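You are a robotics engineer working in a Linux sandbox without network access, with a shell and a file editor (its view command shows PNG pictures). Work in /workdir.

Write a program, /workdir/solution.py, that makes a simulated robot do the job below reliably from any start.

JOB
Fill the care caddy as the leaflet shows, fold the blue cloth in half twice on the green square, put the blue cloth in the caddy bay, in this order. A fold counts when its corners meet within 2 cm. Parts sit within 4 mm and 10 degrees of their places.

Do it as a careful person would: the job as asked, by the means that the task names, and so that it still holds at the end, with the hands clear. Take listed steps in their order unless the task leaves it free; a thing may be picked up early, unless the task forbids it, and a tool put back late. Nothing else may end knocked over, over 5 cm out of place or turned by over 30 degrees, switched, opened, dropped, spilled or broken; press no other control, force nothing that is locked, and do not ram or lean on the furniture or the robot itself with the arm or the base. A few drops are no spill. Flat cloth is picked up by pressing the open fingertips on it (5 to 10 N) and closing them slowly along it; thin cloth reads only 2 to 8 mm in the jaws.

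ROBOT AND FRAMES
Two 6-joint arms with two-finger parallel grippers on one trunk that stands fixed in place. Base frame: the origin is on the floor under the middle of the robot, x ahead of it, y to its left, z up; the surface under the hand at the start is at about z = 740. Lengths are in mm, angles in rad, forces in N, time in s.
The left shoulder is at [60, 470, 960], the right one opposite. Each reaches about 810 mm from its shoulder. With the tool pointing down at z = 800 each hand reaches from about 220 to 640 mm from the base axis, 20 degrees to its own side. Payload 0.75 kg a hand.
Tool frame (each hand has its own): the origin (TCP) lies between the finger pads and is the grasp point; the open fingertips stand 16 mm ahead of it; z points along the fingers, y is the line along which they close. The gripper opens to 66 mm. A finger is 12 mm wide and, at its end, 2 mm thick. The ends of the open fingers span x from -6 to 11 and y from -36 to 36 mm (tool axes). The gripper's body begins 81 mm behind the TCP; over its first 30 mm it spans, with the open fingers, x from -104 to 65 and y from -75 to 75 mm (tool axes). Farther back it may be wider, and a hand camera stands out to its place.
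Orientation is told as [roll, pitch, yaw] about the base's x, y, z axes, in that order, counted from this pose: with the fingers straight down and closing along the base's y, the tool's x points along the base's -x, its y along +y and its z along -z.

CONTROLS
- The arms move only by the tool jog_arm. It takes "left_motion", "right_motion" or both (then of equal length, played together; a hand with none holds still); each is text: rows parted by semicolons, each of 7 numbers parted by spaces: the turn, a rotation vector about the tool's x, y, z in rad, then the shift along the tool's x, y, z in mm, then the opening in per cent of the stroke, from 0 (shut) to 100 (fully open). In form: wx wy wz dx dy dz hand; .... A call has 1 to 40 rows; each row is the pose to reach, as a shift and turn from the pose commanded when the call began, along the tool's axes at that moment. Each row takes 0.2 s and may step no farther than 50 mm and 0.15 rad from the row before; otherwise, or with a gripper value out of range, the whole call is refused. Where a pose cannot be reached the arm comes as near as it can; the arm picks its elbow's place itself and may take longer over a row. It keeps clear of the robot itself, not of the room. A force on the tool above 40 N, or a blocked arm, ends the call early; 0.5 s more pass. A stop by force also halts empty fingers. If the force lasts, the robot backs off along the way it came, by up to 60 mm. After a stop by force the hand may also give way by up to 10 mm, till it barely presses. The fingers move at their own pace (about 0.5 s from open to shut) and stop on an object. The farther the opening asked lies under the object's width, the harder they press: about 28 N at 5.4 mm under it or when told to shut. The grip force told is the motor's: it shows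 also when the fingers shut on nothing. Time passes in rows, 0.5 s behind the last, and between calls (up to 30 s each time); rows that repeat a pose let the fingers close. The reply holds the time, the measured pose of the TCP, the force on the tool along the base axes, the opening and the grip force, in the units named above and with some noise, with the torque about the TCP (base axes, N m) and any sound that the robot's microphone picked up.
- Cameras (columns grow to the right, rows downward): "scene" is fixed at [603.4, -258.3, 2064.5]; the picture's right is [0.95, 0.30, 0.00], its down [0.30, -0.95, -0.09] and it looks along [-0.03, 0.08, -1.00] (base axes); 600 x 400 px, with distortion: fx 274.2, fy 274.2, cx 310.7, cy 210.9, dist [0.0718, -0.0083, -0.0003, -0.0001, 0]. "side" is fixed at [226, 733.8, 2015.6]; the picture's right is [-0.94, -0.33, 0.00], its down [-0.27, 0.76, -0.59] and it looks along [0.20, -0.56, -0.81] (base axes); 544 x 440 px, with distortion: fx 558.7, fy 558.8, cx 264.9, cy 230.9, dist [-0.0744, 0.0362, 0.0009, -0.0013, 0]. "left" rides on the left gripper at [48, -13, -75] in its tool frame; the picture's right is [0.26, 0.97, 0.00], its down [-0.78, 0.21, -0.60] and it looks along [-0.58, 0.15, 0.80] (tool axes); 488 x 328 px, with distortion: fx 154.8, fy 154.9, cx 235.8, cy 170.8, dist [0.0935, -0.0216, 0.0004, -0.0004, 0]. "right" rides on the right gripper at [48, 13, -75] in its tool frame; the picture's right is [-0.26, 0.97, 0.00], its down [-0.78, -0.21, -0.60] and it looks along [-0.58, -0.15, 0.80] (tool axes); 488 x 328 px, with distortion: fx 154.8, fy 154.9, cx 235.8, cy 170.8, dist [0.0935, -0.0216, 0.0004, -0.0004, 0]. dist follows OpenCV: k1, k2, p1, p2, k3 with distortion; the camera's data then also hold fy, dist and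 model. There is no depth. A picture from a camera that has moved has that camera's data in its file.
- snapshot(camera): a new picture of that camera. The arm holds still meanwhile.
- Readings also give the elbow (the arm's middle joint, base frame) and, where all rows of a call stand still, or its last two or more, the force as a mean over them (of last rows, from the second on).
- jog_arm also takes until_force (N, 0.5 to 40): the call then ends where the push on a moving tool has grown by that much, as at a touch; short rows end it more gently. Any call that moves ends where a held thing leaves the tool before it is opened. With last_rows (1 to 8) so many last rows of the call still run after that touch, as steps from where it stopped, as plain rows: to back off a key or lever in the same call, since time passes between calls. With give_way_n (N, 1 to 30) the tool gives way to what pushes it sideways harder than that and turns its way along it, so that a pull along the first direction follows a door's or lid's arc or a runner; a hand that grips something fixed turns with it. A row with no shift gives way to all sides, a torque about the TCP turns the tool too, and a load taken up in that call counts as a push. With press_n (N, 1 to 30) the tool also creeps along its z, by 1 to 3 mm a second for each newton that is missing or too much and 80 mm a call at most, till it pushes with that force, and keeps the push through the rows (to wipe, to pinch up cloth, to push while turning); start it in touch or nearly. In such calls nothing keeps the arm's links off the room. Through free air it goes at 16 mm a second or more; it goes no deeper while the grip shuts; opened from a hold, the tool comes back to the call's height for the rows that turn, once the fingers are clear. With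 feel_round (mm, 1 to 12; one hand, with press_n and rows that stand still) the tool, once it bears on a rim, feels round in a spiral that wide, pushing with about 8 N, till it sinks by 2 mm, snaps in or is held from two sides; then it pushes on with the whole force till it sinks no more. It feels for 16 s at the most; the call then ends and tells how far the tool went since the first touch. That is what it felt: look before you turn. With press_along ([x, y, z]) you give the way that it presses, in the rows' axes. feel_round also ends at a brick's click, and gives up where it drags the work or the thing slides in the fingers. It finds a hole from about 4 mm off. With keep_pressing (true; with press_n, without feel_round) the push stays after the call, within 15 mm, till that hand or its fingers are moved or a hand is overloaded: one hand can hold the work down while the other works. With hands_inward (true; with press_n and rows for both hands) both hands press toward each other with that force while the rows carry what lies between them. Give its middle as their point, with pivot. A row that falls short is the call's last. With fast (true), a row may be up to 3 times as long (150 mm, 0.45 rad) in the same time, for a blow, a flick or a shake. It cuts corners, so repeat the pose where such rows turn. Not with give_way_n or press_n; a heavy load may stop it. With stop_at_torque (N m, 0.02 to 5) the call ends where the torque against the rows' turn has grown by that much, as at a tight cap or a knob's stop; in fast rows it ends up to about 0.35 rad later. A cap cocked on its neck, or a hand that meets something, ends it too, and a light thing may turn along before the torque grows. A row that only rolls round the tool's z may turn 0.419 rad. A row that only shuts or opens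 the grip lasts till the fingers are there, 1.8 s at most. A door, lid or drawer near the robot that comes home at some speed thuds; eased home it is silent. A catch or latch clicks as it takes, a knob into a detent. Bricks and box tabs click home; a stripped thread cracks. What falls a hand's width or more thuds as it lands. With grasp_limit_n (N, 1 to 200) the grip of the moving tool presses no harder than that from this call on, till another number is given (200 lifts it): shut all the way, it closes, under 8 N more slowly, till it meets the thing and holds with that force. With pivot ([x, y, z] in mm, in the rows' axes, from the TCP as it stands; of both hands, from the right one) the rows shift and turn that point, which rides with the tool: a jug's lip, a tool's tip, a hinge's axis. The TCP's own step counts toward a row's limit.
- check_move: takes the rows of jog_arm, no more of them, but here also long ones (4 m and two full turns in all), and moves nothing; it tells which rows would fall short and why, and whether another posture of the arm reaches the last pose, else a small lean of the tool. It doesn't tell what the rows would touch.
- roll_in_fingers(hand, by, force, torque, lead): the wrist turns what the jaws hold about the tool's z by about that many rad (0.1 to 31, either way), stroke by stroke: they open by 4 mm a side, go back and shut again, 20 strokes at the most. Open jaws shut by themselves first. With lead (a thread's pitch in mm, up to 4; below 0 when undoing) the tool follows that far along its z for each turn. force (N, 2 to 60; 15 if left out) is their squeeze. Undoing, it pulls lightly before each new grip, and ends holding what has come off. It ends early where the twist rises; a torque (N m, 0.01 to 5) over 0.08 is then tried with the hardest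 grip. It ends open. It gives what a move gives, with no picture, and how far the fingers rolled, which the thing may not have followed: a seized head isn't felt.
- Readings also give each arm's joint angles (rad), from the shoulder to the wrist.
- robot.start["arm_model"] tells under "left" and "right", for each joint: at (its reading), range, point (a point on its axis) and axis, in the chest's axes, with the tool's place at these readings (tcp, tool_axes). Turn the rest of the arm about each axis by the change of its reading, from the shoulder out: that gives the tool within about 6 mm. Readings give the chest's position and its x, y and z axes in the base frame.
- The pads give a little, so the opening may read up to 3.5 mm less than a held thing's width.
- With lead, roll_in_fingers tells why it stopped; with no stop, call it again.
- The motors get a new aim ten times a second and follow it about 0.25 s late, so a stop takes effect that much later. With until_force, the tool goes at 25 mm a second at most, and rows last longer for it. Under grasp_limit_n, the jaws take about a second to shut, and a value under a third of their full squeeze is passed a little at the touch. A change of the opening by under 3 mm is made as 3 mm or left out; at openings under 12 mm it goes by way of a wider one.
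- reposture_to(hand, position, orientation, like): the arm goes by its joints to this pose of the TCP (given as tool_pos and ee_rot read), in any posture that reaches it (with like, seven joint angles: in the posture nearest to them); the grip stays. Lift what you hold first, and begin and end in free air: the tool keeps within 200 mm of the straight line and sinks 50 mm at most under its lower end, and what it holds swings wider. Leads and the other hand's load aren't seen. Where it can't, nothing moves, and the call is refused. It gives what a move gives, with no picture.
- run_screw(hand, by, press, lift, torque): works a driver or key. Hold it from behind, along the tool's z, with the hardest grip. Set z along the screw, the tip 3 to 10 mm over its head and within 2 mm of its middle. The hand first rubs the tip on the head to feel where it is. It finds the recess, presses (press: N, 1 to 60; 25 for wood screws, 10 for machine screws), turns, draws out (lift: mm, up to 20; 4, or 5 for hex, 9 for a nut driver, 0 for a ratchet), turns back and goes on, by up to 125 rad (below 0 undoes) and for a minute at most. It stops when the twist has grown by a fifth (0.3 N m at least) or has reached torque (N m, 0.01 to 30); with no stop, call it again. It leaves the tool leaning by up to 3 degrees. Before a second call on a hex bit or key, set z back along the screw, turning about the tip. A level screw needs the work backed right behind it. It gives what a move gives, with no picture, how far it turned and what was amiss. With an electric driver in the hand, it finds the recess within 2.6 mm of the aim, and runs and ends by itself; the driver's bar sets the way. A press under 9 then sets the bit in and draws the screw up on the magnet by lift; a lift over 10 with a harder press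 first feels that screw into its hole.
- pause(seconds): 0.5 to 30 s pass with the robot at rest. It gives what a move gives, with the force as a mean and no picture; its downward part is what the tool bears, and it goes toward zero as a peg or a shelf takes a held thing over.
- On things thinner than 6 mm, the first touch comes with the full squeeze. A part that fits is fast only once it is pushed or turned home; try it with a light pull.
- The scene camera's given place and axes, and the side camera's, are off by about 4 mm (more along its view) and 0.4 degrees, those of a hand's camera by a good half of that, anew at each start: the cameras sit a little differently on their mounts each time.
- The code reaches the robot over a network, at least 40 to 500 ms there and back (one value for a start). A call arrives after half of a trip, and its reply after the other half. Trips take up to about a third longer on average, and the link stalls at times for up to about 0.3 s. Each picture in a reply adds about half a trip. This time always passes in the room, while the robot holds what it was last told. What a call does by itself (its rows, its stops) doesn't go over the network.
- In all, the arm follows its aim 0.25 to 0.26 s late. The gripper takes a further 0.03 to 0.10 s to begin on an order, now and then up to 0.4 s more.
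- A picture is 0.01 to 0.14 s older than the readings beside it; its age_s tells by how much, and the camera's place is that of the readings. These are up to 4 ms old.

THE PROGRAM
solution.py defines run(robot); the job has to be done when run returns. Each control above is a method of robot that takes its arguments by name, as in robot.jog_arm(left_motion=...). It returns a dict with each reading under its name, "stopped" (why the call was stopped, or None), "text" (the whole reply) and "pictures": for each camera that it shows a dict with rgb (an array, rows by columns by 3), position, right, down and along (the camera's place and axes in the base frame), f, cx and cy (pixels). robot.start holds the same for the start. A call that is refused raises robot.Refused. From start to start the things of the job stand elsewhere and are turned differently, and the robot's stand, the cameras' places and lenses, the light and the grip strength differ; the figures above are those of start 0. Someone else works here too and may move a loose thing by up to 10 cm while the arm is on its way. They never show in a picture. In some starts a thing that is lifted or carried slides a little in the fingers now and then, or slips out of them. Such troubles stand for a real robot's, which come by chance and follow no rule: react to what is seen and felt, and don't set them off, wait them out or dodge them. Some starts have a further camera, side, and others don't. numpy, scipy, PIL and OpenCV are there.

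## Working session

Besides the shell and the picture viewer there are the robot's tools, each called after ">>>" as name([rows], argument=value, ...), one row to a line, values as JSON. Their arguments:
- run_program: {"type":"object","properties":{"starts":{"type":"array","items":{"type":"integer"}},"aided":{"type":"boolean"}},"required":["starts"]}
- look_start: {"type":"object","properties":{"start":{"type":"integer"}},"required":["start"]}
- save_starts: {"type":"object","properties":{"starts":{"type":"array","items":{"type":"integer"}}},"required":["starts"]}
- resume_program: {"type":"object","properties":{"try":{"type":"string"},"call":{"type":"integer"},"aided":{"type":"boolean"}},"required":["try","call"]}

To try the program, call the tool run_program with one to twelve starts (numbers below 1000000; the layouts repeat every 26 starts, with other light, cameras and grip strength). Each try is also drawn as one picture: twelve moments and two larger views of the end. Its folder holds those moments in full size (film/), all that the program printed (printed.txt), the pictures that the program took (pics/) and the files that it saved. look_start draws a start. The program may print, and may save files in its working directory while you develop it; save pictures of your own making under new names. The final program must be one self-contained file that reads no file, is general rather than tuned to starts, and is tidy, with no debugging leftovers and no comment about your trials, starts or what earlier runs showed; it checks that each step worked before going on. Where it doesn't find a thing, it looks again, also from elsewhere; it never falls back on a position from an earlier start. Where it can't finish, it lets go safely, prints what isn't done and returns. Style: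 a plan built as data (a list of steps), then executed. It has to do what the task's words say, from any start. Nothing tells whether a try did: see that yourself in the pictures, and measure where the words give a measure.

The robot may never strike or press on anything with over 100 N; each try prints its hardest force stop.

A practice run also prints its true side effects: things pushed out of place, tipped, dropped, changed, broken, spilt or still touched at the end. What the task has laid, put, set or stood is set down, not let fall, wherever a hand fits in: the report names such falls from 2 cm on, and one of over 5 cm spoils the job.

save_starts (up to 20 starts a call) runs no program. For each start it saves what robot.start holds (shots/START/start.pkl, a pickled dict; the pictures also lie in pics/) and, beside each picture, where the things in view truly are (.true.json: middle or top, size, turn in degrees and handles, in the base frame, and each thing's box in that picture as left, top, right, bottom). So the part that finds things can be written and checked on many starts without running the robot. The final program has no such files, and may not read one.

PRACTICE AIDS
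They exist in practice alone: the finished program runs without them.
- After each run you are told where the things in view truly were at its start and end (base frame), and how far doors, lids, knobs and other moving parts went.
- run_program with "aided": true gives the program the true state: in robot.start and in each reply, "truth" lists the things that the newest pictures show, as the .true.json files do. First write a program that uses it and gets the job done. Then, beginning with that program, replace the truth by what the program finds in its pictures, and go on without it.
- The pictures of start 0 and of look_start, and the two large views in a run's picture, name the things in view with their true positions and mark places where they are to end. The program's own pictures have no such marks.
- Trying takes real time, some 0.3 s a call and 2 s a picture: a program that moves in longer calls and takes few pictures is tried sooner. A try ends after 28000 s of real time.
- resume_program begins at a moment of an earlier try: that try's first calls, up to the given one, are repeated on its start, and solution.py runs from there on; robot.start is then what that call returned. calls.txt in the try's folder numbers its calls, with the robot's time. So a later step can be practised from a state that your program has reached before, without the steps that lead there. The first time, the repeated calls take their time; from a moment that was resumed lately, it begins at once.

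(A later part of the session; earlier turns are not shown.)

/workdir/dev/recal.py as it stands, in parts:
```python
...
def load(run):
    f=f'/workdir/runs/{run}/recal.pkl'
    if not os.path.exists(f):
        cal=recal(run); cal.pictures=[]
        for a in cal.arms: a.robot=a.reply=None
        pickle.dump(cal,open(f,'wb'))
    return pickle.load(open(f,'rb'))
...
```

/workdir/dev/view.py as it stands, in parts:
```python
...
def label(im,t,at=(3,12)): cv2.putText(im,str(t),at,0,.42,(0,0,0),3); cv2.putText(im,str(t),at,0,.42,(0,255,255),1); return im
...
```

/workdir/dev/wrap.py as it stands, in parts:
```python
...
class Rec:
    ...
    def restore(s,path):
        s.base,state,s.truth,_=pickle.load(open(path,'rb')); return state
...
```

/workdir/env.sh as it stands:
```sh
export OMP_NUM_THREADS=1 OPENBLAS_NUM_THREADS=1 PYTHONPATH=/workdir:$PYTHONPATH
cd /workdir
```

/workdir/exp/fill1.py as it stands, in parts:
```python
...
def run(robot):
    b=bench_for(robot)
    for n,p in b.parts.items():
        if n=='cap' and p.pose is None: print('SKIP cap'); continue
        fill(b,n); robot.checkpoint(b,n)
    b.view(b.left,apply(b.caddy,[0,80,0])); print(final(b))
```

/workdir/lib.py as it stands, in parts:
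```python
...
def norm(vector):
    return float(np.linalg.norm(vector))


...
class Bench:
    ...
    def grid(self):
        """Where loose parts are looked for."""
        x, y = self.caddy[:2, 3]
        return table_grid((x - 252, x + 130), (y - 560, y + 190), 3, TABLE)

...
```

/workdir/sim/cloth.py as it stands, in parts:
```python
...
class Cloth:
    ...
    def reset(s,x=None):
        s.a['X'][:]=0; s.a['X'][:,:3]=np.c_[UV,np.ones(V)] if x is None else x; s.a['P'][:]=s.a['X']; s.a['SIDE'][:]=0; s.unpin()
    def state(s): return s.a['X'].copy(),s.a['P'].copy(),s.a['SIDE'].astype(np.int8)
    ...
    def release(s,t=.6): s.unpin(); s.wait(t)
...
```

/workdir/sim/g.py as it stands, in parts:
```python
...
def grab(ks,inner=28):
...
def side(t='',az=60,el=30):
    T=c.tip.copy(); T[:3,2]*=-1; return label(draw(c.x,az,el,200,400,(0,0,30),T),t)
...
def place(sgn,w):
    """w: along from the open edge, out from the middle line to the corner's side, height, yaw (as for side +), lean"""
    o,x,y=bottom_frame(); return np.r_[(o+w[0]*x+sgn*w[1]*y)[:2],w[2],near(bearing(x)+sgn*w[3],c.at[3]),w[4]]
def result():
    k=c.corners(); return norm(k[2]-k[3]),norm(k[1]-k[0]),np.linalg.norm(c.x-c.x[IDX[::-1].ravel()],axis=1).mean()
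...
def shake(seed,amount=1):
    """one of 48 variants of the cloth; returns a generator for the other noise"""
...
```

```bash
cd /workdir; ls exp; cat sim/o1.py sim/o2.py sim/o3.py sim/cma.py; head -c 1500 sim/fold.py; tail -n 12 exp/cloth1[1-5].py
```

```text
cloth1.py
cloth10.py
cloth11.py
cloth12.py
cloth13.py
cloth14.py
cloth15.py
cloth16.py
cloth17.py
cloth2.py
cloth3.py
cloth4.py
cloth5.py
cloth6.py
cloth7.py
cloth8.py
cloth9.py
feel.py
fill1.py
model.py
survey1.py
from sim.fold import *
import pickle
which=sys.argv[1]
X0={'corner':[115,115,-45, 30,20,70,-30,0,0, 0,-60,70,0,0,0, 60,-110,50,30,20,0, 115,-115,20,45,30,0, 0],
    'quarter':[60,112,0, 40,40,90,0,20,0, 20,-30,110,0,30,0, 50,-90,60,0,30,0, 60,-110,20,0,30,0, 0]}[which]
S=np.array([25,15,30]+[45,45,35,35,20,20]*4+[.4])
def run(z,show=None):
    p=X0+S*z; r=randomise(z); c.reset(); a,b=np.minimum(p[:2]+r.normal(0,2,2),128); yaw=p[2]
    e=abs(np.sin(np.radians(yaw)))*23,abs(np.cos(np.radians(yaw)))*23; a=min(a,135-e[0]); b=min(b,135-e[1])
    pinch(a,b,yaw,46); speed=np.clip(140*np.exp(p[-1]),60,230)
    for w in p[3:-1].reshape(4,6):
        w=limit(w); w[:3]+=r.normal(0,2,3); go(w,speed)
        if show is not None: show.append(pic(az=20,el=45))
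    c.release(); g=gaps()
    if show is not None: show.append(pic('%.0f %.0f %.0f'%g,0,el=90))
    return g[2]+.3*(g[0]+g[1])+max(0,c.at[2]-50)*.5+.02*z@z
def report(z,best):
    pickle.dump((z,best),open(f'sim/o1_{which}.pkl','wb')); p=X0+S*z; ims=[]
    print(p[:3].round(),[limit(w).round().astype(int).tolist() for w in p[3:-1].reshape(4,6)],round(140*np.exp(p[-1])),flush=True)
    run(z,ims); run(best,ims); grid(ims,5,f'v/{which}.png')
if __name__=='__main__': cma(run,np.zeros(len(S)),1,int(sys.argv[2]),lam=24,show=20,pool=False,report=report)
from sim.g import *
import pickle
X0=np.array([180,20,100,210,0, 110,-30,130,200,0, 50,50,70,160,0, 20,120,18,135,15, 0.])
S=np.array([30,35,25,25,12]*3+[6,6,4,15,10,.3])
def run(z,seed=None,ims=None):
    p=X0+S*z; r=shake(zlib.crc32(z.tobytes()) if seed is None else seed); c.reset(); grab([2],int(r.choice([30,34,38]))); W=p[:-1].reshape(4,5).copy(); W[:,4]=W[:,4].clip(-25,25); W[:,:3]+=r.normal(0,2,(4,3))
    speed=np.clip(120*np.exp(p[-1]),60,200)
    for w in [place(1,w) for w in W[:3]]: to(w,speed=speed); ims is not None and ims.append(side(az=70))
    W[3,2]=np.clip(W[3,2],10,30); to(place(1,W[3]),speed=speed); ims is not None and ims.append(side(az=70)); c.release(.4); g=result(); ims is not None and ims.append(top('%.0f %.0f %.0f'%g))
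    return g[0]+.7*g[1]+g[2]+.3*abs(slid()[1])+.1*slid()[0]+.03*z@z
def report(z,best):
    pickle.dump(z,open('sim/o2.pkl','wb')); p=X0+S*z; ims=[]; print(p[:-1].reshape(4,5).round().astype(int).tolist(),round(120*np.exp(p[-1])))
    out=[]
    for seed in range(6): run(z,seed,ims if seed<3 else None); out.append([round(v) for v in result()])
    print(out,flush=True); grid(ims,5,'v/b.png')
if __name__=='__main__': cma(run,np.zeros(len(S)),1,int(sys.argv[1]),lam=40,show=20,report=report)
from sim.g import *
import pickle
POOL=pickle.load(open('/workdir/sim/pool1.pkl','rb'))
X0=np.array([170,60,90,150,0, 100,90,95,170,0, 45,60,60,200,0, 22,22,20,225,15, 0.])
S=np.array([30,30,25,25,12]*3+[6,6,4,15,10,.3])
def place2(o,u,v,w):
    sg=np.sign(np.cross(u,v)[2]); return np.r_[(o+w[0]*u+w[1]*v)[:2],w[2],near(bearing(u)+sg*w[3],c.at[3]),w[4]]
def gaps2():
    k=c.corners(); x=c.x; g=x.reshape(N,N,3)
    return np.linalg.norm(k[:,None,:2]-k[None,:,:2],axis=2).max(),norm((g[8,0]-g[8,-1])[:2]),np.linalg.norm((g-g[:,::-1])[...,:2],axis=2).mean()
def run(z,seed=None,ims=None):
    p=X0+S*z; seed=zlib.crc32(z.tobytes()) if seed is None else seed; s0,st,_,_=POOL[seed%len(POOL)]; shake(s0); r=np.random.default_rng(seed); c.restore(st)
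    k=c.corners()*[1,1,0]; a,b=(k[2]+k[3])/2,(k[0]+k[1])/2
    if END: a,b=b,a
    u=unit(a-b); v=np.cross(UP,u); v*=np.sign(v@(c.x.mean(0)-b)); inw=unit(v-u)
    if not grab_at(a+inw*r.uniform(33,41),inw): return 200
    W=p[:-1].reshape(4,5).copy(); W[:,4]=W[:,4].clip(-20,20); W[:,:3]+=r.normal(0,2,(4,3)); speed=np.clip(100*np.exp(p[-1]),60,200)
    for w in W[:3]: to(place2(b,u,v,w),speed=speed); ims is not None and ims.append(side(az=20))
    k=c.corners()*[1,1,0]; b2=(k[2]+k[3])/2 if END else (k[0]+k[1])/2
    W[3,2]=np.clip(W[3,2],14,32); to(place2(b2,u,v,W[3]),speed=speed); ims is not None and ims.append(side(az=20)); c.release(.5); g=gaps2(); ims is not None and ims.append(top('%.0f %.0f %.0f'%g))
    return g[0]+.6*g[1]+g[2]+.2*norm(b2-b)+.05*z@z
END=0
def report(z,best):
    pickle.dump(z,open('sim/o3.pkl','wb')); p=X0+S*z; ims=[]; W=p[:-1].reshape(4,5).copy(); W[:,4]=W[:,4].clip(-20,20); print(W.round().astype(int).tolist(),round(100*np.exp(p[-1])))
    out=[]
    for seed in range(8): run(z,seed,ims if seed<3 else None); out.append([round(v) for v in gaps2()])
    print(out,flush=True); grid(ims,5,'v/b.png')
if __name__=='__main__': report(np.zeros(len(S)),0); cma(run,np.zeros(len(S)),1,int(sys.argv[1]),lam=40,show=20,report=report)
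import numpy as np,multiprocessing as mp,time
def cma(f,x0,sigma,iters,lam=16,seed=0,show=5,pool=True,report=None,seeded=False):
    """seeded: f(x,seed) with one seed for a whole generation"""
    rng=np.random.default_rng(seed); n=len(x0); m=np.array(x0,float); mu=lam//2; w=np.log(mu+.5)-np.log(np.arange(1,mu+1)); w/=w.sum(); me=1/(w@w)
    cc=(4+me/n)/(n+4+2*me/n); cs=(me+2)/(n+me+5); c1=2/((n+1.3)**2+me); cm=min(1-c1,2*(me-2+1/me)/((n+2)**2+me)); ds=1+cs+2*max(0,np.sqrt((me-1)/(n+1))-1)
    C=np.eye(n); pc=np.zeros(n); ps=np.zeros(n); chi=np.sqrt(n)*(1-1/(4*n)); P=mp.Pool(2) if pool else None; t=time.time(); hist=[]; ms=[]
    for it in range(iters):
        e,B=np.linalg.eigh(C); D=np.sqrt(e.clip(1e-12)); Z=rng.standard_normal((lam,n)); Z[lam//2:]=-Z[:lam//2] if seeded else Z[lam//2:]; Y=Z*D@B.T; X=m+sigma*Y
        args=[(x,it+1000*seed) if seeded else (x,) for x in X]
        F=np.array(P.starmap(f,args,1) if P else [f(*a) for a in args]); o=np.argsort(F)[:mu]; y=w@Y[o]; m=m+sigma*y; hist.append(np.median(F)); ms.append(m)
        ps=(1-cs)*ps+np.sqrt(cs*(2-cs)*me)*B@(w@Z[o]); pc=(1-cc)*pc+np.sqrt(cc*(2-cc)*me)*y
        C=(1-c1-cm)*C+c1*np.outer(pc,pc)+cm*(Y[o].T*w)@Y[o]; sigma*=np.exp(cs/ds*(np.linalg.norm(ps)/chi-1))
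        if seeded: sigma=max(sigma,.3)
        if show and(it%show==show-1): print(f'it {it+1} best {F.min():.1f} median {np.mean(hist[-show:]):.1f} sigma {sigma:.2f} t {time.time()-t:.0f}',flush=True); report and report(np.mean(ms[-8:],0) if seeded else m,X[o[0]])
    if P: P.close()
    return m
"""cloth centred on the origin; the edge y=+140 is folded towards -y"""
import sys; sys.path.insert(0,'/workdir')
from sim.cloth import *
from sim.cma import cma
from lib import turn,pose,FINGERS_DOWN
from dev.view import grid,label
c=Cloth(); MIR=IDX[:,::-1].ravel()
def orient(yaw,roll,side=0):
    """yaw 0: closing along y; roll>0: the back of the tool leans towards -y; side>0: towards -x"""
    return turn(np.radians([roll,-side,0]))@turn([0,0,np.radians(yaw)])@FINGERS_DOWN
def pinch(x,y,yaw,W,roll=0,side=0):
    if not c.pinch(pose([x,y,0],orient(yaw,0)),W,.5): return False
    c.local=c.local@orient(yaw,0).T@orient(yaw,roll,side); c.at=np.array([x,y,0,yaw,roll,side],float); return True
def go(w,speed=150):
    w=np.array(w,float); t=max(np.linalg.norm(w[:3]-c.at[:3])/speed,np.linalg.norm(w[3:]-c.at[3:])/45,.1); n=int(np.ceil(t/.15))
    c.through([pose(q[:3],orient(*q[3:])) for q in np.linspace(c.at,w,n+1)[1:]],.15); c.at=w
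def gaps():
    k=c.corners(); return np.linalg.norm(k[2]-k[1]),np.linalg.norm(k[3]-k[0]),np.linalg.norm(c.x-c.x[MIR],axis=1).mean()
def pic(t='',tip=True,az=0,el=30): return label(draw(c.x,az,el,200,380,(0,0,30 if el<80 else 0),c.tip if tip else None),t)
import zlib
def randomise(z,amount=1):
    r=np.random.default_rng(zlib.crc32(np.asarray(z).tobytes())); n=r.standard_normal(6)*amount
    c.j.set(mu=.43*np.exp(.12*n[0]),mucc=.9*np.exp(.12*n[1])); k=c.j.get('nbend')
    if not hasattr(c,'bk'): c.bk=c.a['BK'][:k].copy()
    c.a['BK'][:k]=c.bk*np.exp(==> exp/cloth11.py <==
    for k,(across,W,inset,l0,l1,h) in zip((3,2,1,0),SETS[V]):
        c=s.now(); d=s.inward(s.R.look(),c[k]) if 0 else flat(base.mean(0)-base[k]) if k!=3 else flat(c.mean(0)-c[k])
        if k==3: base=c
        cl=bearing(d)+90*across; p=np.r_[(c[k]+inset*d)[:2],TABLE+9+.1*abs(l0)]
        f=min((0,1),key=lambda f:abs(R.joints_for(leaned(s,p,cl,d,0,f))[5]))
        ok=pinch3(s,leaned(s,p,cl,d,l0,f),W); print(k,SETS[V][3-k],s.info)
        if not ok: s.release(W); continue
        a=s.tip(); e=np.r_[(a+d*95)[:2],TABLE+h]; G=leaned(s,e,cl,d,l1,f)
        s.sweep([np.r_[((a+e)/2)[:2],TABLE+55],e],G); s.snap(f'{k} held'); t=s.tip(); rel=lambda q:np.round([(q-t)@d,(q-t)@np.cross(UP,d),q[2]-TABLE])
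        c1=s.shots[-1][3]; R.set_opening(40,1); R.lift(830,80); c2=s.now(); print('   slack %.0f tip z %.0f held'%(R.slack(G),t[2]-TABLE),rel(c1[k]),'free',rel(c2[k]))
    s.corners('end')
run=run_lab(main,'/workdir/runs/008_start24/ck_0047.pkl')

==> exp/cloth12.py <==
from dev.clothlib import *
SETS=[dict(first=3,k1=dict(),k2=dict(apex=90)),dict(first=2,k1=dict(apex=130,lean=0),k2=dict(apex=110,lean=0))]
def main(s):
    s.cols=4; P=SETS[variant(32)]; A=P['first']; B=5-A; D=3-A; C=3-B
    c=s.now(); O=c.mean(0); outD,outC=flat(c[D]-O),flat(c[C]-O); inw=flat(O-c[A])
    corner_over(s,c[A],inw,c[D]-5*inw,outD,tag='A',**P['k1']); c=s.corners('one'); s.ck(); print(gaps(c))
    inw=s.inward(s.shots[-1][1],c[B],35); print('inward',bearing(inw),bearing(outC))
    corner_over(s,c[B],inw,c[C],outC,tag='B',**P['k2']); c=s.corners('two'); print(gaps(c))
run=run_lab(main,'/workdir/runs/008_start24/ck_0047.pkl')

==> exp/cloth13.py <==
        k=(0,2,1,3)[n%4]; inner,sh=combos[(n//4+n%4//2*3)%6]; force=7; o=-10; W=inner-o
        O=c.mean(0); inw=flat(O-c[k]); p=np.r_[(c[k]+(o+W/2)*inw)[:2],TABLE+9]
        f=min((0,1),key=lambda f:abs(R.joints_for(tipped(s,p,inw,0,f))[5])); T=tipped(s,p,inw,0,f)
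        R.opening=W; R.swing(shifted(T,[0,0,35])); R.line(T,90); R.settle(T,3,.4,s.TIP,tries=2); s.press(W,8,force); a=s.tip(); S=R.command; t=np.arange(1,11)/10
        R.jog([R.backward(shifted(S,inw*sh*W/2*min(1,u+.1)*1.15)) for u in t],W*(1-t),press_n=force,press_along=[0,0,1]); w=R.width; moved=(s.tip()-a)@inw
        R.line(shifted(R.tool,UP*32+inw*10),80); c1=s.now(); t=s.tip(); w1=R.width
        rel=lambda q,t:np.round([(q-t)@inw,(q-t)@np.cross(UP,inw),q[2]-t[2]]).astype(int).tolist()
        print(f'{n} c{k} in{inner} ({(a-c[k])@inw+W/2:.0f}) moved {moved:.0f} w {w:.1f} {w1:.1f} corner',rel(c1[k],t),'opp',rel(c1[(k+2)%4],c[(k+2)%4])[0])
        R.line(shifted(R.tool,-UP*16-inw*(10+(15 if w1>.8 else 0))),80); R.set_opening(W,2); R.lift(800,100); c=s.now()
        if s.robot.truth['blue cloth']['lies_open']<.97: print('not flat',s.show(c)); break
    s.corners('end')
run=run_lab(main,'/workdir/runs/008_start24/ck_0047.pkl')

==> exp/cloth14.py <==
                cost=norm(uv-[236,70])+20*abs(R.joints_for(T)[3])
                if best is None or cost<best[0]: best=cost,T
    if best is None: print('no view',tag); return
    rise(R,830); R.opening=66; R.swing(best[1]); p=R.look(); c=np.array(s.robot.truth['blue cloth']['own_corners'])+s.off
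    xr,yr=(q[0]-70,q[0]+70),(q[1]-70,q[1]+70); s.shots.append((tag,p,top(p,xr,yr,.48,TABLE+3),c))
def main(s):
    s.cols=5; c=s.now(); R=s.R
    closeup(s,c[3],level(100),'A from left',140,50); closeup(s,c[3],level(0),'A from far',140,50); closeup(s,c[2],level(195),'B from near',150,55);  closeup(s,c[2],level(110),'B from left',150,55)
    rise(R,830)
    corner_over(s,c[2],level(62),c[1]+level(242)*10,level(242),tag='B',apex=60,lean=10); c=s.corners('B'); print(gaps(c))
    corner_over(s,c[3],level(-29),c[0]+level(151)*5,level(151),tag='A',apex=70,lean=10); c=s.corners('A'); print(gaps(c))
run=run_lab(main,'/workdir/runs/032_start24/ck_0060.pkl')

==> exp/cloth15.py <==
from dev.clothlib import *
W=[[140,5,87,205,0],[60,-22,101,205,-22],[13,28,86,151,-18],[24,116,18,110,28]]
def main(s):
    s.cols=5; V=variant(35)
    c=fold_one(s,*[(3,0,1),(2,1,0)][V],W,steps=True); print(gaps(c)); s.ck()
run=run_lab(main,'/workdir/runs/008_start24/ck_0047.pkl')
```

```bash
cd /workdir; . ./env.sh; python -c "
import pickle
for r in ['037_start1','037_start18']:
    st,log=pickle.load(open(f'runs/{r}/log.pkl','rb'))
    print([t for t in st['truth'] if t['name']=='blue cloth'])
    for n,kw,rep in log[::-1]:
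        t=[t for t in rep.get('truth',[]) if t['name']=='blue cloth']
        if t: print(t); break
"; ls runs | tr '\n' ' ' | head -c 2500
```

```text
[{'name': 'blue cloth', 'centre': [452.0, -188.0, 741.0], 'corners': [[265.0, -106.0, 741.0], [363.0, -365.0, 741.0], [630.0, -271.0, 741.0], [529.0, -8.0, 743.0]], 'top_z': 745.0, 'own_corners': [[265.0, -106.0, 741.0], [363.0, -365.0, 741.0], [630.0, -271.0, 741.0], [529.0, -8.0, 743.0]], 'lies_open': 1.0}]
[{'name': 'blue cloth', 'centre': [338.0, -505.0, 748.0], 'corners': [[267.0, -372.0, 741.0], [267.0, -594.0, 741.0], [425.0, -600.0, 744.0], [414.0, -464.0, 759.0]], 'top_z': 781.0, 'own_corners': [[267.0, -372.0, 741.0], [301.0, -601.0, 741.0], [267.0, -594.0, 741.0], [281.0, -576.0, 758.0]], 'lies_open': 0.4}]
[{'name': 'blue cloth', 'centre': [495.0, -223.0, 741.0], 'corners': [[336.0, -344.0, 741.0], [618.0, -376.0, 741.0], [645.0, -97.0, 743.0], [364.0, -64.0, 741.0]], 'top_z': 743.0, 'own_corners': [[364.0, -64.0, 741.0], [336.0, -344.0, 741.0], [618.0, -376.0, 741.0], [645.0, -97.0, 743.0]], 'lies_open': 1.0}]
[{'name': 'blue cloth', 'centre': [381.0, -473.0, 747.0], 'corners': [[286.0, -331.0, 741.0], [303.0, -564.0, 741.0], [462.0, -574.0, 742.0], [366.0, -363.0, 748.0]], 'top_z': 780.0, 'own_corners': [[286.0, -331.0, 741.0], [303.0, -564.0, 741.0], [357.0, -585.0, 741.0], [363.0, -564.0, 755.0]], 'lies_open': 0.41}]
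003_start0 004_start0 004_start1 004_start2 004_start6 005_start1 006_start16 006_start2 006_start7 007_start17 007_start18 007_start24 008_start17 008_start18 008_start24 009_start24 010_start24 011_start24 012_start24 013_start24 014_start24 015_start24 016_start24 017_start24 018_start24 019_start24 020_start24 021_start24 022_start24 023_start24 024_start24 025_start24 026_start24 027_start24 028_start24 029_start24 030_start24 031_start24 032_start24 033_start24 034_start24 035_start24 036_start24 037_start1 037_start18 037_start19 037_start5 038_start1 039_start0 039_start11 039_start16 039_start17 039_start2 039_start20 039_start22 039_start25 039_start3 039_start4 039_start6 039_start9 040_start24 040_start5 041_start24 041_start5 041_start8 042_start8 043_start0 043_start1 043_start10 043_start12 043_start16 043_start17 043_start2 043_start22 043_start3 043_start4 043_start6 043_start7 
```

```bash
cd /workdir; . ./env.sh; cat > sim/w1.py <<'E'
from sim.g import *
import time
def hop(k,sgn,along,out,yaw,apex,h=16,lean=15,via=None,speed=110):
    """corner k is laid with its tip at (along,out)"""
    tip,inw=grab([k],25); d=np.array([np.cos(np.radians(yaw)),np.sin(np.radians(yaw))])
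    e=place(sgn,[along-24*d[0],out-24*d[1],h,yaw,lean]); a=c.at.copy()
    m1=a+(e-a)*.3; m1[2]=apex; m1[4]=0; m2=a+(e-a)*.75; m2[2]=apex; m2[4]=0
    to(m1,m2,speed=speed); e2=place(sgn,[along-24*d[0],out-24*d[1],h,yaw,lean]); to(e2,speed=speed); c.release(.4)
def trial(seed,steps,ims=None):
    shake(seed); c.reset()
    for st in steps:
        hop(*st); ims is not None and ims.append(top('%.0f %.0f %.0f'%result()))
    return result()
PLANS={'four':[(2,1,130,105,165,65),(1,-1,60,140,125,80),(2,1,0,140,135,70),(1,-1,0,140,135,50),(2,1,0,140,135,45)],
'three':[(2,1,75,45,185,80),(1,-1,0,140,135,90),(2,1,0,140,135,60),(1,-1,0,140,135,50),(2,1,0,140,135,45)],
'threeb':[(2,1,100,100,165,80),(1,-1,0,140,135,90),(2,1,0,140,135,70),(1,-1,0,140,135,50),(2,1,0,140,135,45)]}
if __name__=='__main__':
    ims=[]
    for n,steps in PLANS.items():
        t=time.time(); print(n,['%.0f/%.0f/%.0f'%trial(s,steps,ims if s<2 else None) for s in range(8)],time.time()-t)
    grid(ims,5,'v/a.png',.9)
E
python sim/w1.py
```

```text
four ['49/33/34', '32/39/26', '6/44/20', '7/45/14', '38/36/21', '18/47/29', '17/57/19', '16/77/17'] 6.070429086685181
three ['2/78/10', '34/27/28', '12/57/20', '36/19/27', '51/26/24', '18/32/29', '21/65/22', '33/20/17'] 6.809225797653198
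threeb ['13/65/19', '46/53/34', '11/52/32', '10/36/34', '27/29/28', '17/61/22', '17/15/18', '18/26/17'] 6.671604633331299
```

View /workdir/v/a.png

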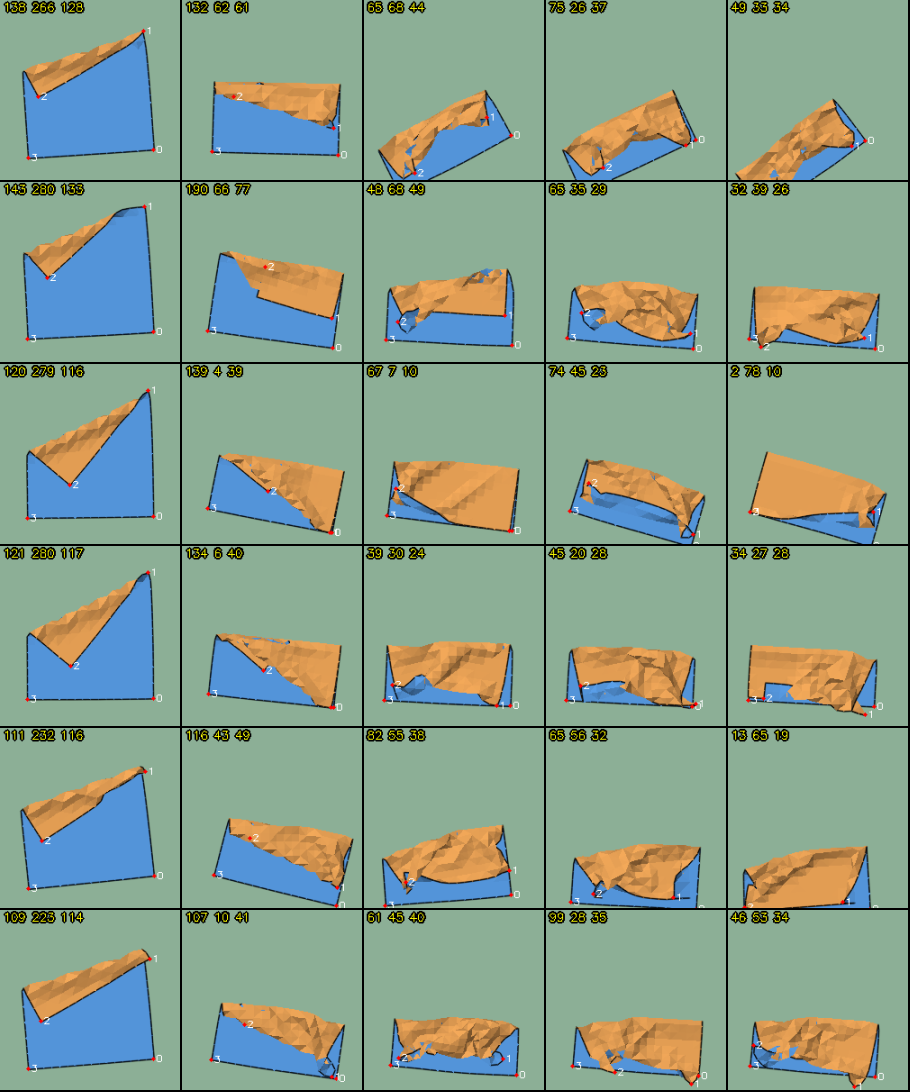

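```bash
cd /workdir; . ./env.sh; python - <<'E'
from dev.clothlib import *
ims=[]
for r in ['037_start1','037_start5','037_start18','037_start19']:
    S=pickle.load(open(f'runs/{r}/shots.pkl','rb'))
    print(r,[s[0] for s in S]); 
    for t,p,im,c in S:
        if t in('slid','one done'): ims.append(label(enh(im),r[4:]+t)) if t!='slid' or not ims or ims[-1] is None or True else 0
    import subprocess; print(subprocess.run(f'grep -A5 "^one" runs/{r}/printed.txt | cut -c1-200',shell=True,capture_output=True,text=True).stdout)
grid(ims,4,'v/a.png',.85)
E
```

```text
037_start1 ['slid', 'one done', 'two done']
one w 1.8 1.8 slack 28 high [[11, 34, 103], [6, 147, 1], [77, -196, 1], [6, -133, 1]]
   tip [ 25 134  19] held [[22, 143, 33], [7, 152, 1], [-33, -118, 1], [1, -128, 1]]
   end [[4, 157, 2], [7, 152, 1], [-33, -118, 1], [1, -128, 1]] top 19.0
   GAP1 5 36
== checkpoint 65 one
two w 1.8 1.8 slack 22 high [[52, 74, 63], [236, 3, 5], [8, -18, 1], [-3, 16, 1]]

037_start5 ['slid', 'one done', 'two done']
one w 2.5 2.5 slack 22 high [[20, 29, 99], [11, 150, 1], [73, -189, 1], [8, -132, 1]]
   tip [ 30 136  17] held [[41, 133, 29], [13, 153, 1], [-27, -109, 1], [7, -129, 1]]
   end [[28, 148, 17], [13, 153, 1], [-26, -109, 1], [7, -129, 1]] top 18.0
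   GAP1 17 38
== checkpoint 60 one
two w 2.3 2.3 slack 16 high [[41, 81, 84], [149, -4, 1], [11, -17, 1], [-7, 15, 1]]

037_start18 ['slid', 'one done', 'two done']
one w 2.0 1.8 slack 28 high [[16, 23, 96], [10, 150, 1], [121, -180, 1], [8, -131, 1]]
   tip [ 28 138  15] held [[24, 141, 26], [-1, 178, 1], [52, -123, 1], [-2, -103, 1]]
   end [[25, 148, 2], [-1, 178, 1], [52, -124, 1], [-2, -103, 1]] top 35.0
   GAP1 40 58
== checkpoint 65 one
two w 2.0 2.0 slack 26 high [[49, 77, 60], [238, -46, 1], [-10, 26, 1], [10, -28, 1]]

037_start19 ['slid', 'one done']
one w 2.0 2.0 slack 8 high [[12, 39, 101], [9, 148, 1], [80, -180, 1], [6, -133, 1]]
   tip [ 28 135  17] held [[32, 148, 30], [12, 206, 1], [-17, -84, 2], [-26, -73, 1]]
   end [[38, 158, 3], [12, 206, 1], [-17, -84, 2], [-26, -73, 1]] top 41.0
   GAP1 55 15
== checkpoint 58 one
two EMPTY 0.0
```

View /workdir/v/a.png

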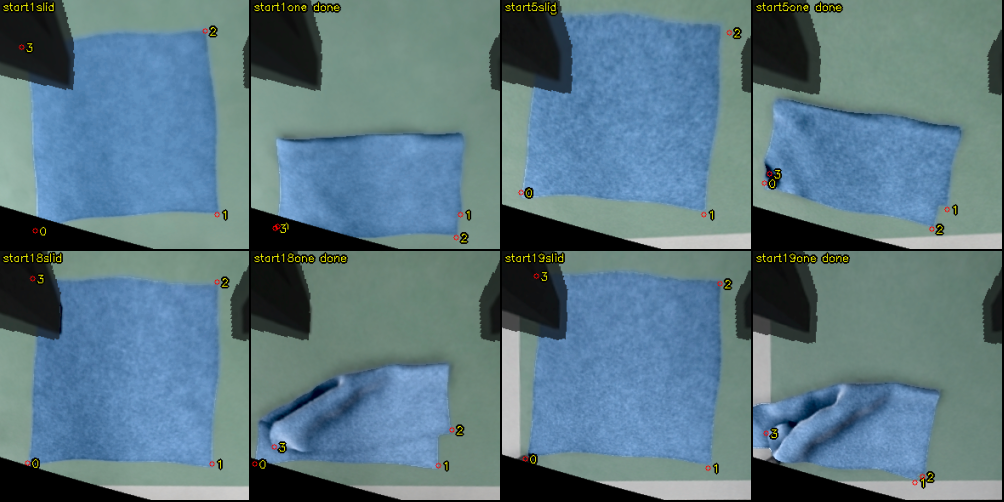

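```bash
cd /workdir; . ./env.sh; cat > sim/u1.py <<'E'
from sim.g import *
import pickle,os
PATHS=[([[114,-6,102,141,-11],[-35,-29,69,198,-13],[21,34,140,228,4],[33,109,74,127,-20],[13,118,24,131,12]],170),
([[192,73,118,212,11],[75,-42,119,222,-12],[-14,-6,152,179,2],[18,100,83,140,20],[19,127,19,122,17]],80),
([[140,5,87,205,0],[56,-22,101,205,-22],[6,30,86,151,-18],[18,128,16,115,25]],85)]
def fold(seed):
    W,speed=PATHS[seed%3]; r=shake(seed); c.reset(); grab([2],25)
    for w in [place(1,w) for w in W[:-1]]: to(w,speed=speed)
    to(place(1,W[-1]),speed=speed); c.release(.4)
if not os.path.exists('sim/pool2.pkl'):
    P=[]
    for seed in range(48): fold(seed); P.append((seed,c.state(),result()))
    pickle.dump(P,open('sim/pool2.pkl','wb'))
POOL=pickle.load(open('sim/pool2.pkl','rb'))
X0=np.array([110,60,120,135,0, 250,-10,120,135,0, 310,40,90,170,0, 285,125,30,215,0, 0.])
S=np.array([30,30,22,20,10]*3+[15,15,5,12,8,.25])
def path(z):
    p=X0+S*z; W=p[:-1].reshape(4,5).copy(); W[:,4]=W[:,4].clip(-20,20); W[3,2]=np.clip(W[3,2],14,40); return W,np.clip(120*np.exp(p[-1]),60,170)
def flatness():
    x=c.x[:,:2]; a=x-x.mean(0); u,_,vt=np.linalg.svd(a.T@UV); u[:,1]*=np.sign(np.linalg.det(u@vt)); e=np.linalg.norm(a-UV@(u@vt).T,axis=1); return e.mean(),e.max()
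def run(z,seed,ims=None):
    W,speed=path(z); s0,st,_=POOL[seed%48]; shake(s0); r=np.random.default_rng(seed); c.restore(st); grab([2],int(r.choice([22,25,28]))); W[:,:3]+=r.normal(0,2,(4,3))
    for w in W:
        w=w.copy(); w[3]+=180; to(place(1,w),speed=speed); ims is not None and ims.append(side(az=70))
    c.release(.4); g=flatness(); ims is not None and ims.append(top('%.0f %.0f'%g))
    return np.sqrt(g[0]+.2*g[1]+.03*norm(c.x.mean(0)))
def f(z,it): return np.mean([run(z,it*3+k) for k in range(3)])**2+.03*z@z
def report(z,best):
    pickle.dump(z,open('sim/u1.pkl','wb')); W,speed=path(z); ims=[]; print(W.round().astype(int).tolist(),round(speed)); out=[]
    for seed in range(18): run(z,seed,ims if seed<3 else None); out.append('%.0f/%.0f'%flatness())
    print(*out,flush=True); grid(ims,5,'v/b.png')
if __name__=='__main__':
    print([tuple(round(v) for v in p[2]) for p in POOL]); report(np.zeros(len(S)),0); cma(f,np.zeros(len(S)),1,int(sys.argv[1]),lam=20,show=20,report=report,seeded=True)
E
timeout 560 python sim/u1.py 40
```

```text
[(2, 6, 3), (6, 5, 6), (21, 42, 20), (5, 15, 7), (4, 4, 3), (30, 58, 34), (2, 6, 3), (4, 71, 34), (21, 39, 18), (3, 15, 7), (11, 70, 24), (14, 68, 36), (4, 17, 8), (5, 4, 7), (30, 116, 40), (14, 64, 34), (11, 25, 17), (7, 15, 16), (2, 4, 3), (15, 44, 20), (4, 4, 3), (4, 4, 3), (9, 3, 6), (5, 91, 46), (3, 5, 3), (9, 12, 10), (15, 26, 15), (5, 17, 8), (4, 3, 3), (11, 39, 25), (47, 69, 22), (5, 18, 14), (5, 4, 3), (2, 19, 11), (13, 121, 37), (14, 43, 25), (2, 4, 2), (6, 5, 6), (25, 37, 18), (5, 66, 27), (3, 3, 3), (8, 28, 20), (3, 3, 2), (13, 12, 13), (6, 19, 9), (7, 35, 15), (5, 5, 4), (11, 50, 29)]
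[[110, 60, 120, 135, 0], [250, -10, 120, 135, 0], [310, 40, 90, 170, 0], [285, 125, 30, 215, 0]] 120
27/129 35/152 21/101 3/3 27/123 25/143 28/137 43/152 21/102 21/96 31/158 25/86 24/108 38/230 21/101 20/121 40/174 26/125
it 20 best 28.5 median 38.8 sigma 0.55 t 206
[[41, -12, 131, 140, 8], [218, 2, 78, 136, -10], [281, -28, 95, 174, -4], [306, 130, 36, 237, -4]] 118
21/69 0/0 4/78 2/3 20/68 26/94 0/0 27/165 27/114 0/1 35/162 23/96 25/94 11/29 12/101 23/113 34/138 4/26
it 40 best 11.6 median 25.8 sigma 0.30 t 410
[[65, -9, 141, 162, 2], [188, 12, 86, 139, -12], [244, 0, 101, 204, 3], [300, 150, 34, 235, 3]] 129
25/90 0/0 19/90 2/3 0/0 24/104 0/0 27/143 5/70 0/1 27/159 13/23 0/1 0/0 7/86 17/140 36/138 25/136
```

```bash
cd /workdir; . ./env.sh; cat src/60_handling.py | head -50; grep -n "def park" -A22 src/40_calibration.py; grep -n "def best_view" -A32 src/40_calibration.py; grep -n "def rise" -A8 src/40_calibration.py; grep -n "def leaflet_block" -A8 src/40_calibration.py
```

```text
# ---------------------------------------------------------------- choosing how to hold a part

TILTS = [sign * tilt for tilt in (0, 10, 20, 30, 40, 50, 57, 65, 75, 90, 105, 120) for sign in (1, -1)][1:]
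PICK_GAPS, RELEASE_GAP = (6.5, 14.0), 4.5         # between each opened finger and a part
EASY = 75.0                       # the cost up to which no better way is looked for


def hand_points(opening):
    return np.vstack([HAND_POINTS, finger_points(opening)])


def held_at(part, frame):
    """The point of the tool that goes on the part's axis: near the fingertips for what is low."""
    return np.array([2.5, 0, 12.0 if part.middle(frame)[2] < TABLE + 21 else 0.0])


def holds(arm, part, frame, point, blocks, tilts=TILTS, gaps=(RELEASE_GAP,)):
    """For each tilt against its axis, the best way to hold the part at this pose: cost, tool pose and opening."""
    best, hands = {}, {opening: hand_points(opening) for opening in np.minimum(2 * (part.radius + np.array(gaps)), STROKE)}
    blocks = [block for block in blocks if block.distance(frame[:3, 3]) < 300]
    down = bearing(frame[:3, :3].T @ -UP)
    for tilt in tilts:
        for heading in range(0, 360, 12) if frame[2, 2] > 0.8 else [down + 180 * (tilt < 0)]:
            tool = frame @ tool_pose(UP * part.grip, heading, tilt) @ pose(-point)
            if tool[2, 2] > -0.2 or arm.slack(tool) < 0 or arm.slack(shifted(tool, 90 * UP)) < -6:
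                continue
            body = apply(tool, HAND_POINTS)
            if body[:, 2].min() < TABLE + 10 or clearance(body, part.blocks(frame)) < 3:
                continue
            joints = np.abs(arm.joints_for(tool))
            strain = np.degrees(np.arccos(min(-tool[2, 2], 1))) / 3 + 100 / (arm.slack(tool) + 8) + 3 * joints[3] + 2 * joints[5]
            for opening, points in hands.items():
                points = apply(tool, points)
                room = clearance(points, blocks)
                if room > 4 and points[:, 2].min() > TABLE - 1:
                    way = strain + 100 / room + 60 / (opening - 2 * part.radius + 3), tool, opening
                    best[tilt] = min(best.get(tilt, way), way, key=lambda option: option[0])
    return best


@dataclass
class Move:
    """A way for one arm to take a part to a pose."""
    cost: float
    arm: Arm
    part: Part
    goal: np.ndarray
    pick: np.ndarray
    place: np.ndarray
    opening: float
207:def park(arm):
208-    """Lift the hand and take it aside, out of the other's way."""
209-    rise(arm)
210-    heading = 0 if arm.name == "left" else -25
211-    arm.swing(tool_pose(arm.shoulder + 290 * level(heading) + [0, 0, 40], heading))
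212-
213-
214-def rise(arm, height=TRAVEL):
215-    if arm.tool[2, 3] < height - 15:
216-        arm.lift(height)
217-
218-
219-def calibrate(robot, left, right):
220-    """Look at the caddy and the square from many sides until the arms' errors are known."""
221-    pictures = [Picture(data, {"left": left, "right": right}.get(name))
222-                for name, data in robot.start["pictures"].items()]
223-    park(right)
224-    caddy = square = None
225-    for y in (200, 50, 350, -50, None):
226-        score, found = max(map(find_caddy, pictures), key=lambda result: result[0])
227-        caddy = found[0] if score > 0.08 else None
228-        square = find_square(pictures)
229-        if y is None or (caddy is not None and square is not None):
200:def best_view(arm, target, blocks, height=TRAVEL + 30, sight=(0.2, 0, -1), gazes=(15,)):
201-    """The view of the target that comes nearest to the wanted line of sight, if there is any."""
202-    options = [(np.degrees(np.arccos(min(has @ unit(sight), 1))) + 8 * abs(joints[3]) + 5 * abs(joints[5]), tool)
203-               for tool, joints, has in views(arm, target, blocks, range(-90, 91, 30), gazes, (height,))]
204-    return min(options, key=lambda option: option[0])[1] if options else None
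205-
206-
207-def park(arm):
208-    """Lift the hand and take it aside, out of the other's way."""
209-    rise(arm)
210-    heading = 0 if arm.name == "left" else -25
211-    arm.swing(tool_pose(arm.shoulder + 290 * level(heading) + [0, 0, 40], heading))
212-
213-
214-def rise(arm, height=TRAVEL):
215-    if arm.tool[2, 3] < height - 15:
216-        arm.lift(height)
217-
218-
219-def calibrate(robot, left, right):
220-    """Look at the caddy and the square from many sides until the arms' errors are known."""
221-    pictures = [Picture(data, {"left": left, "right": right}.get(name))
222-                for name, data in robot.start["pictures"].items()]
223-    park(right)
224-    caddy = square = None
225-    for y in (200, 50, 350, -50, None):
226-        score, found = max(map(find_caddy, pictures), key=lambda result: result[0])
227-        caddy = found[0] if score > 0.08 else None
228-        square = find_square(pictures)
229-        if y is None or (caddy is not None and square is not None):
230-            break
231-        left.swing(tool_pose([380, y, TRAVEL + 70], -20))
232-        pictures += [left.look(), right.look(), Picture(robot.snapshot(camera="scene")["pictures"]["scene"])]
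214:def rise(arm, height=TRAVEL):
215-    if arm.tool[2, 3] < height - 15:
216-        arm.lift(height)
217-
218-
219-def calibrate(robot, left, right):
220-    """Look at the caddy and the square from many sides until the arms' errors are known."""
221-    pictures = [Picture(data, {"left": left, "right": right}.get(name))
222-                for name, data in robot.start["pictures"].items()]
28:def leaflet_block(caddy):
29-    """The room behind the caddy, where the leaflet leans."""
30-    foot = caddy @ pose([CADDY_HALF[0] + 20, -100, TABLE - DECK], turn([0, np.radians(27), 0]))
31-    return Block(foot @ pose([100, 0, 150]), (100, 380, 150))
32-
33-
34-def table_grid(x_range, y_range, step, z):
35-    x, y = np.meshgrid(np.arange(*x_range, step), np.arange(*y_range, step), indexing="ij")
36-    return np.stack([x, y, np.full(x.shape, z)], -1)
```

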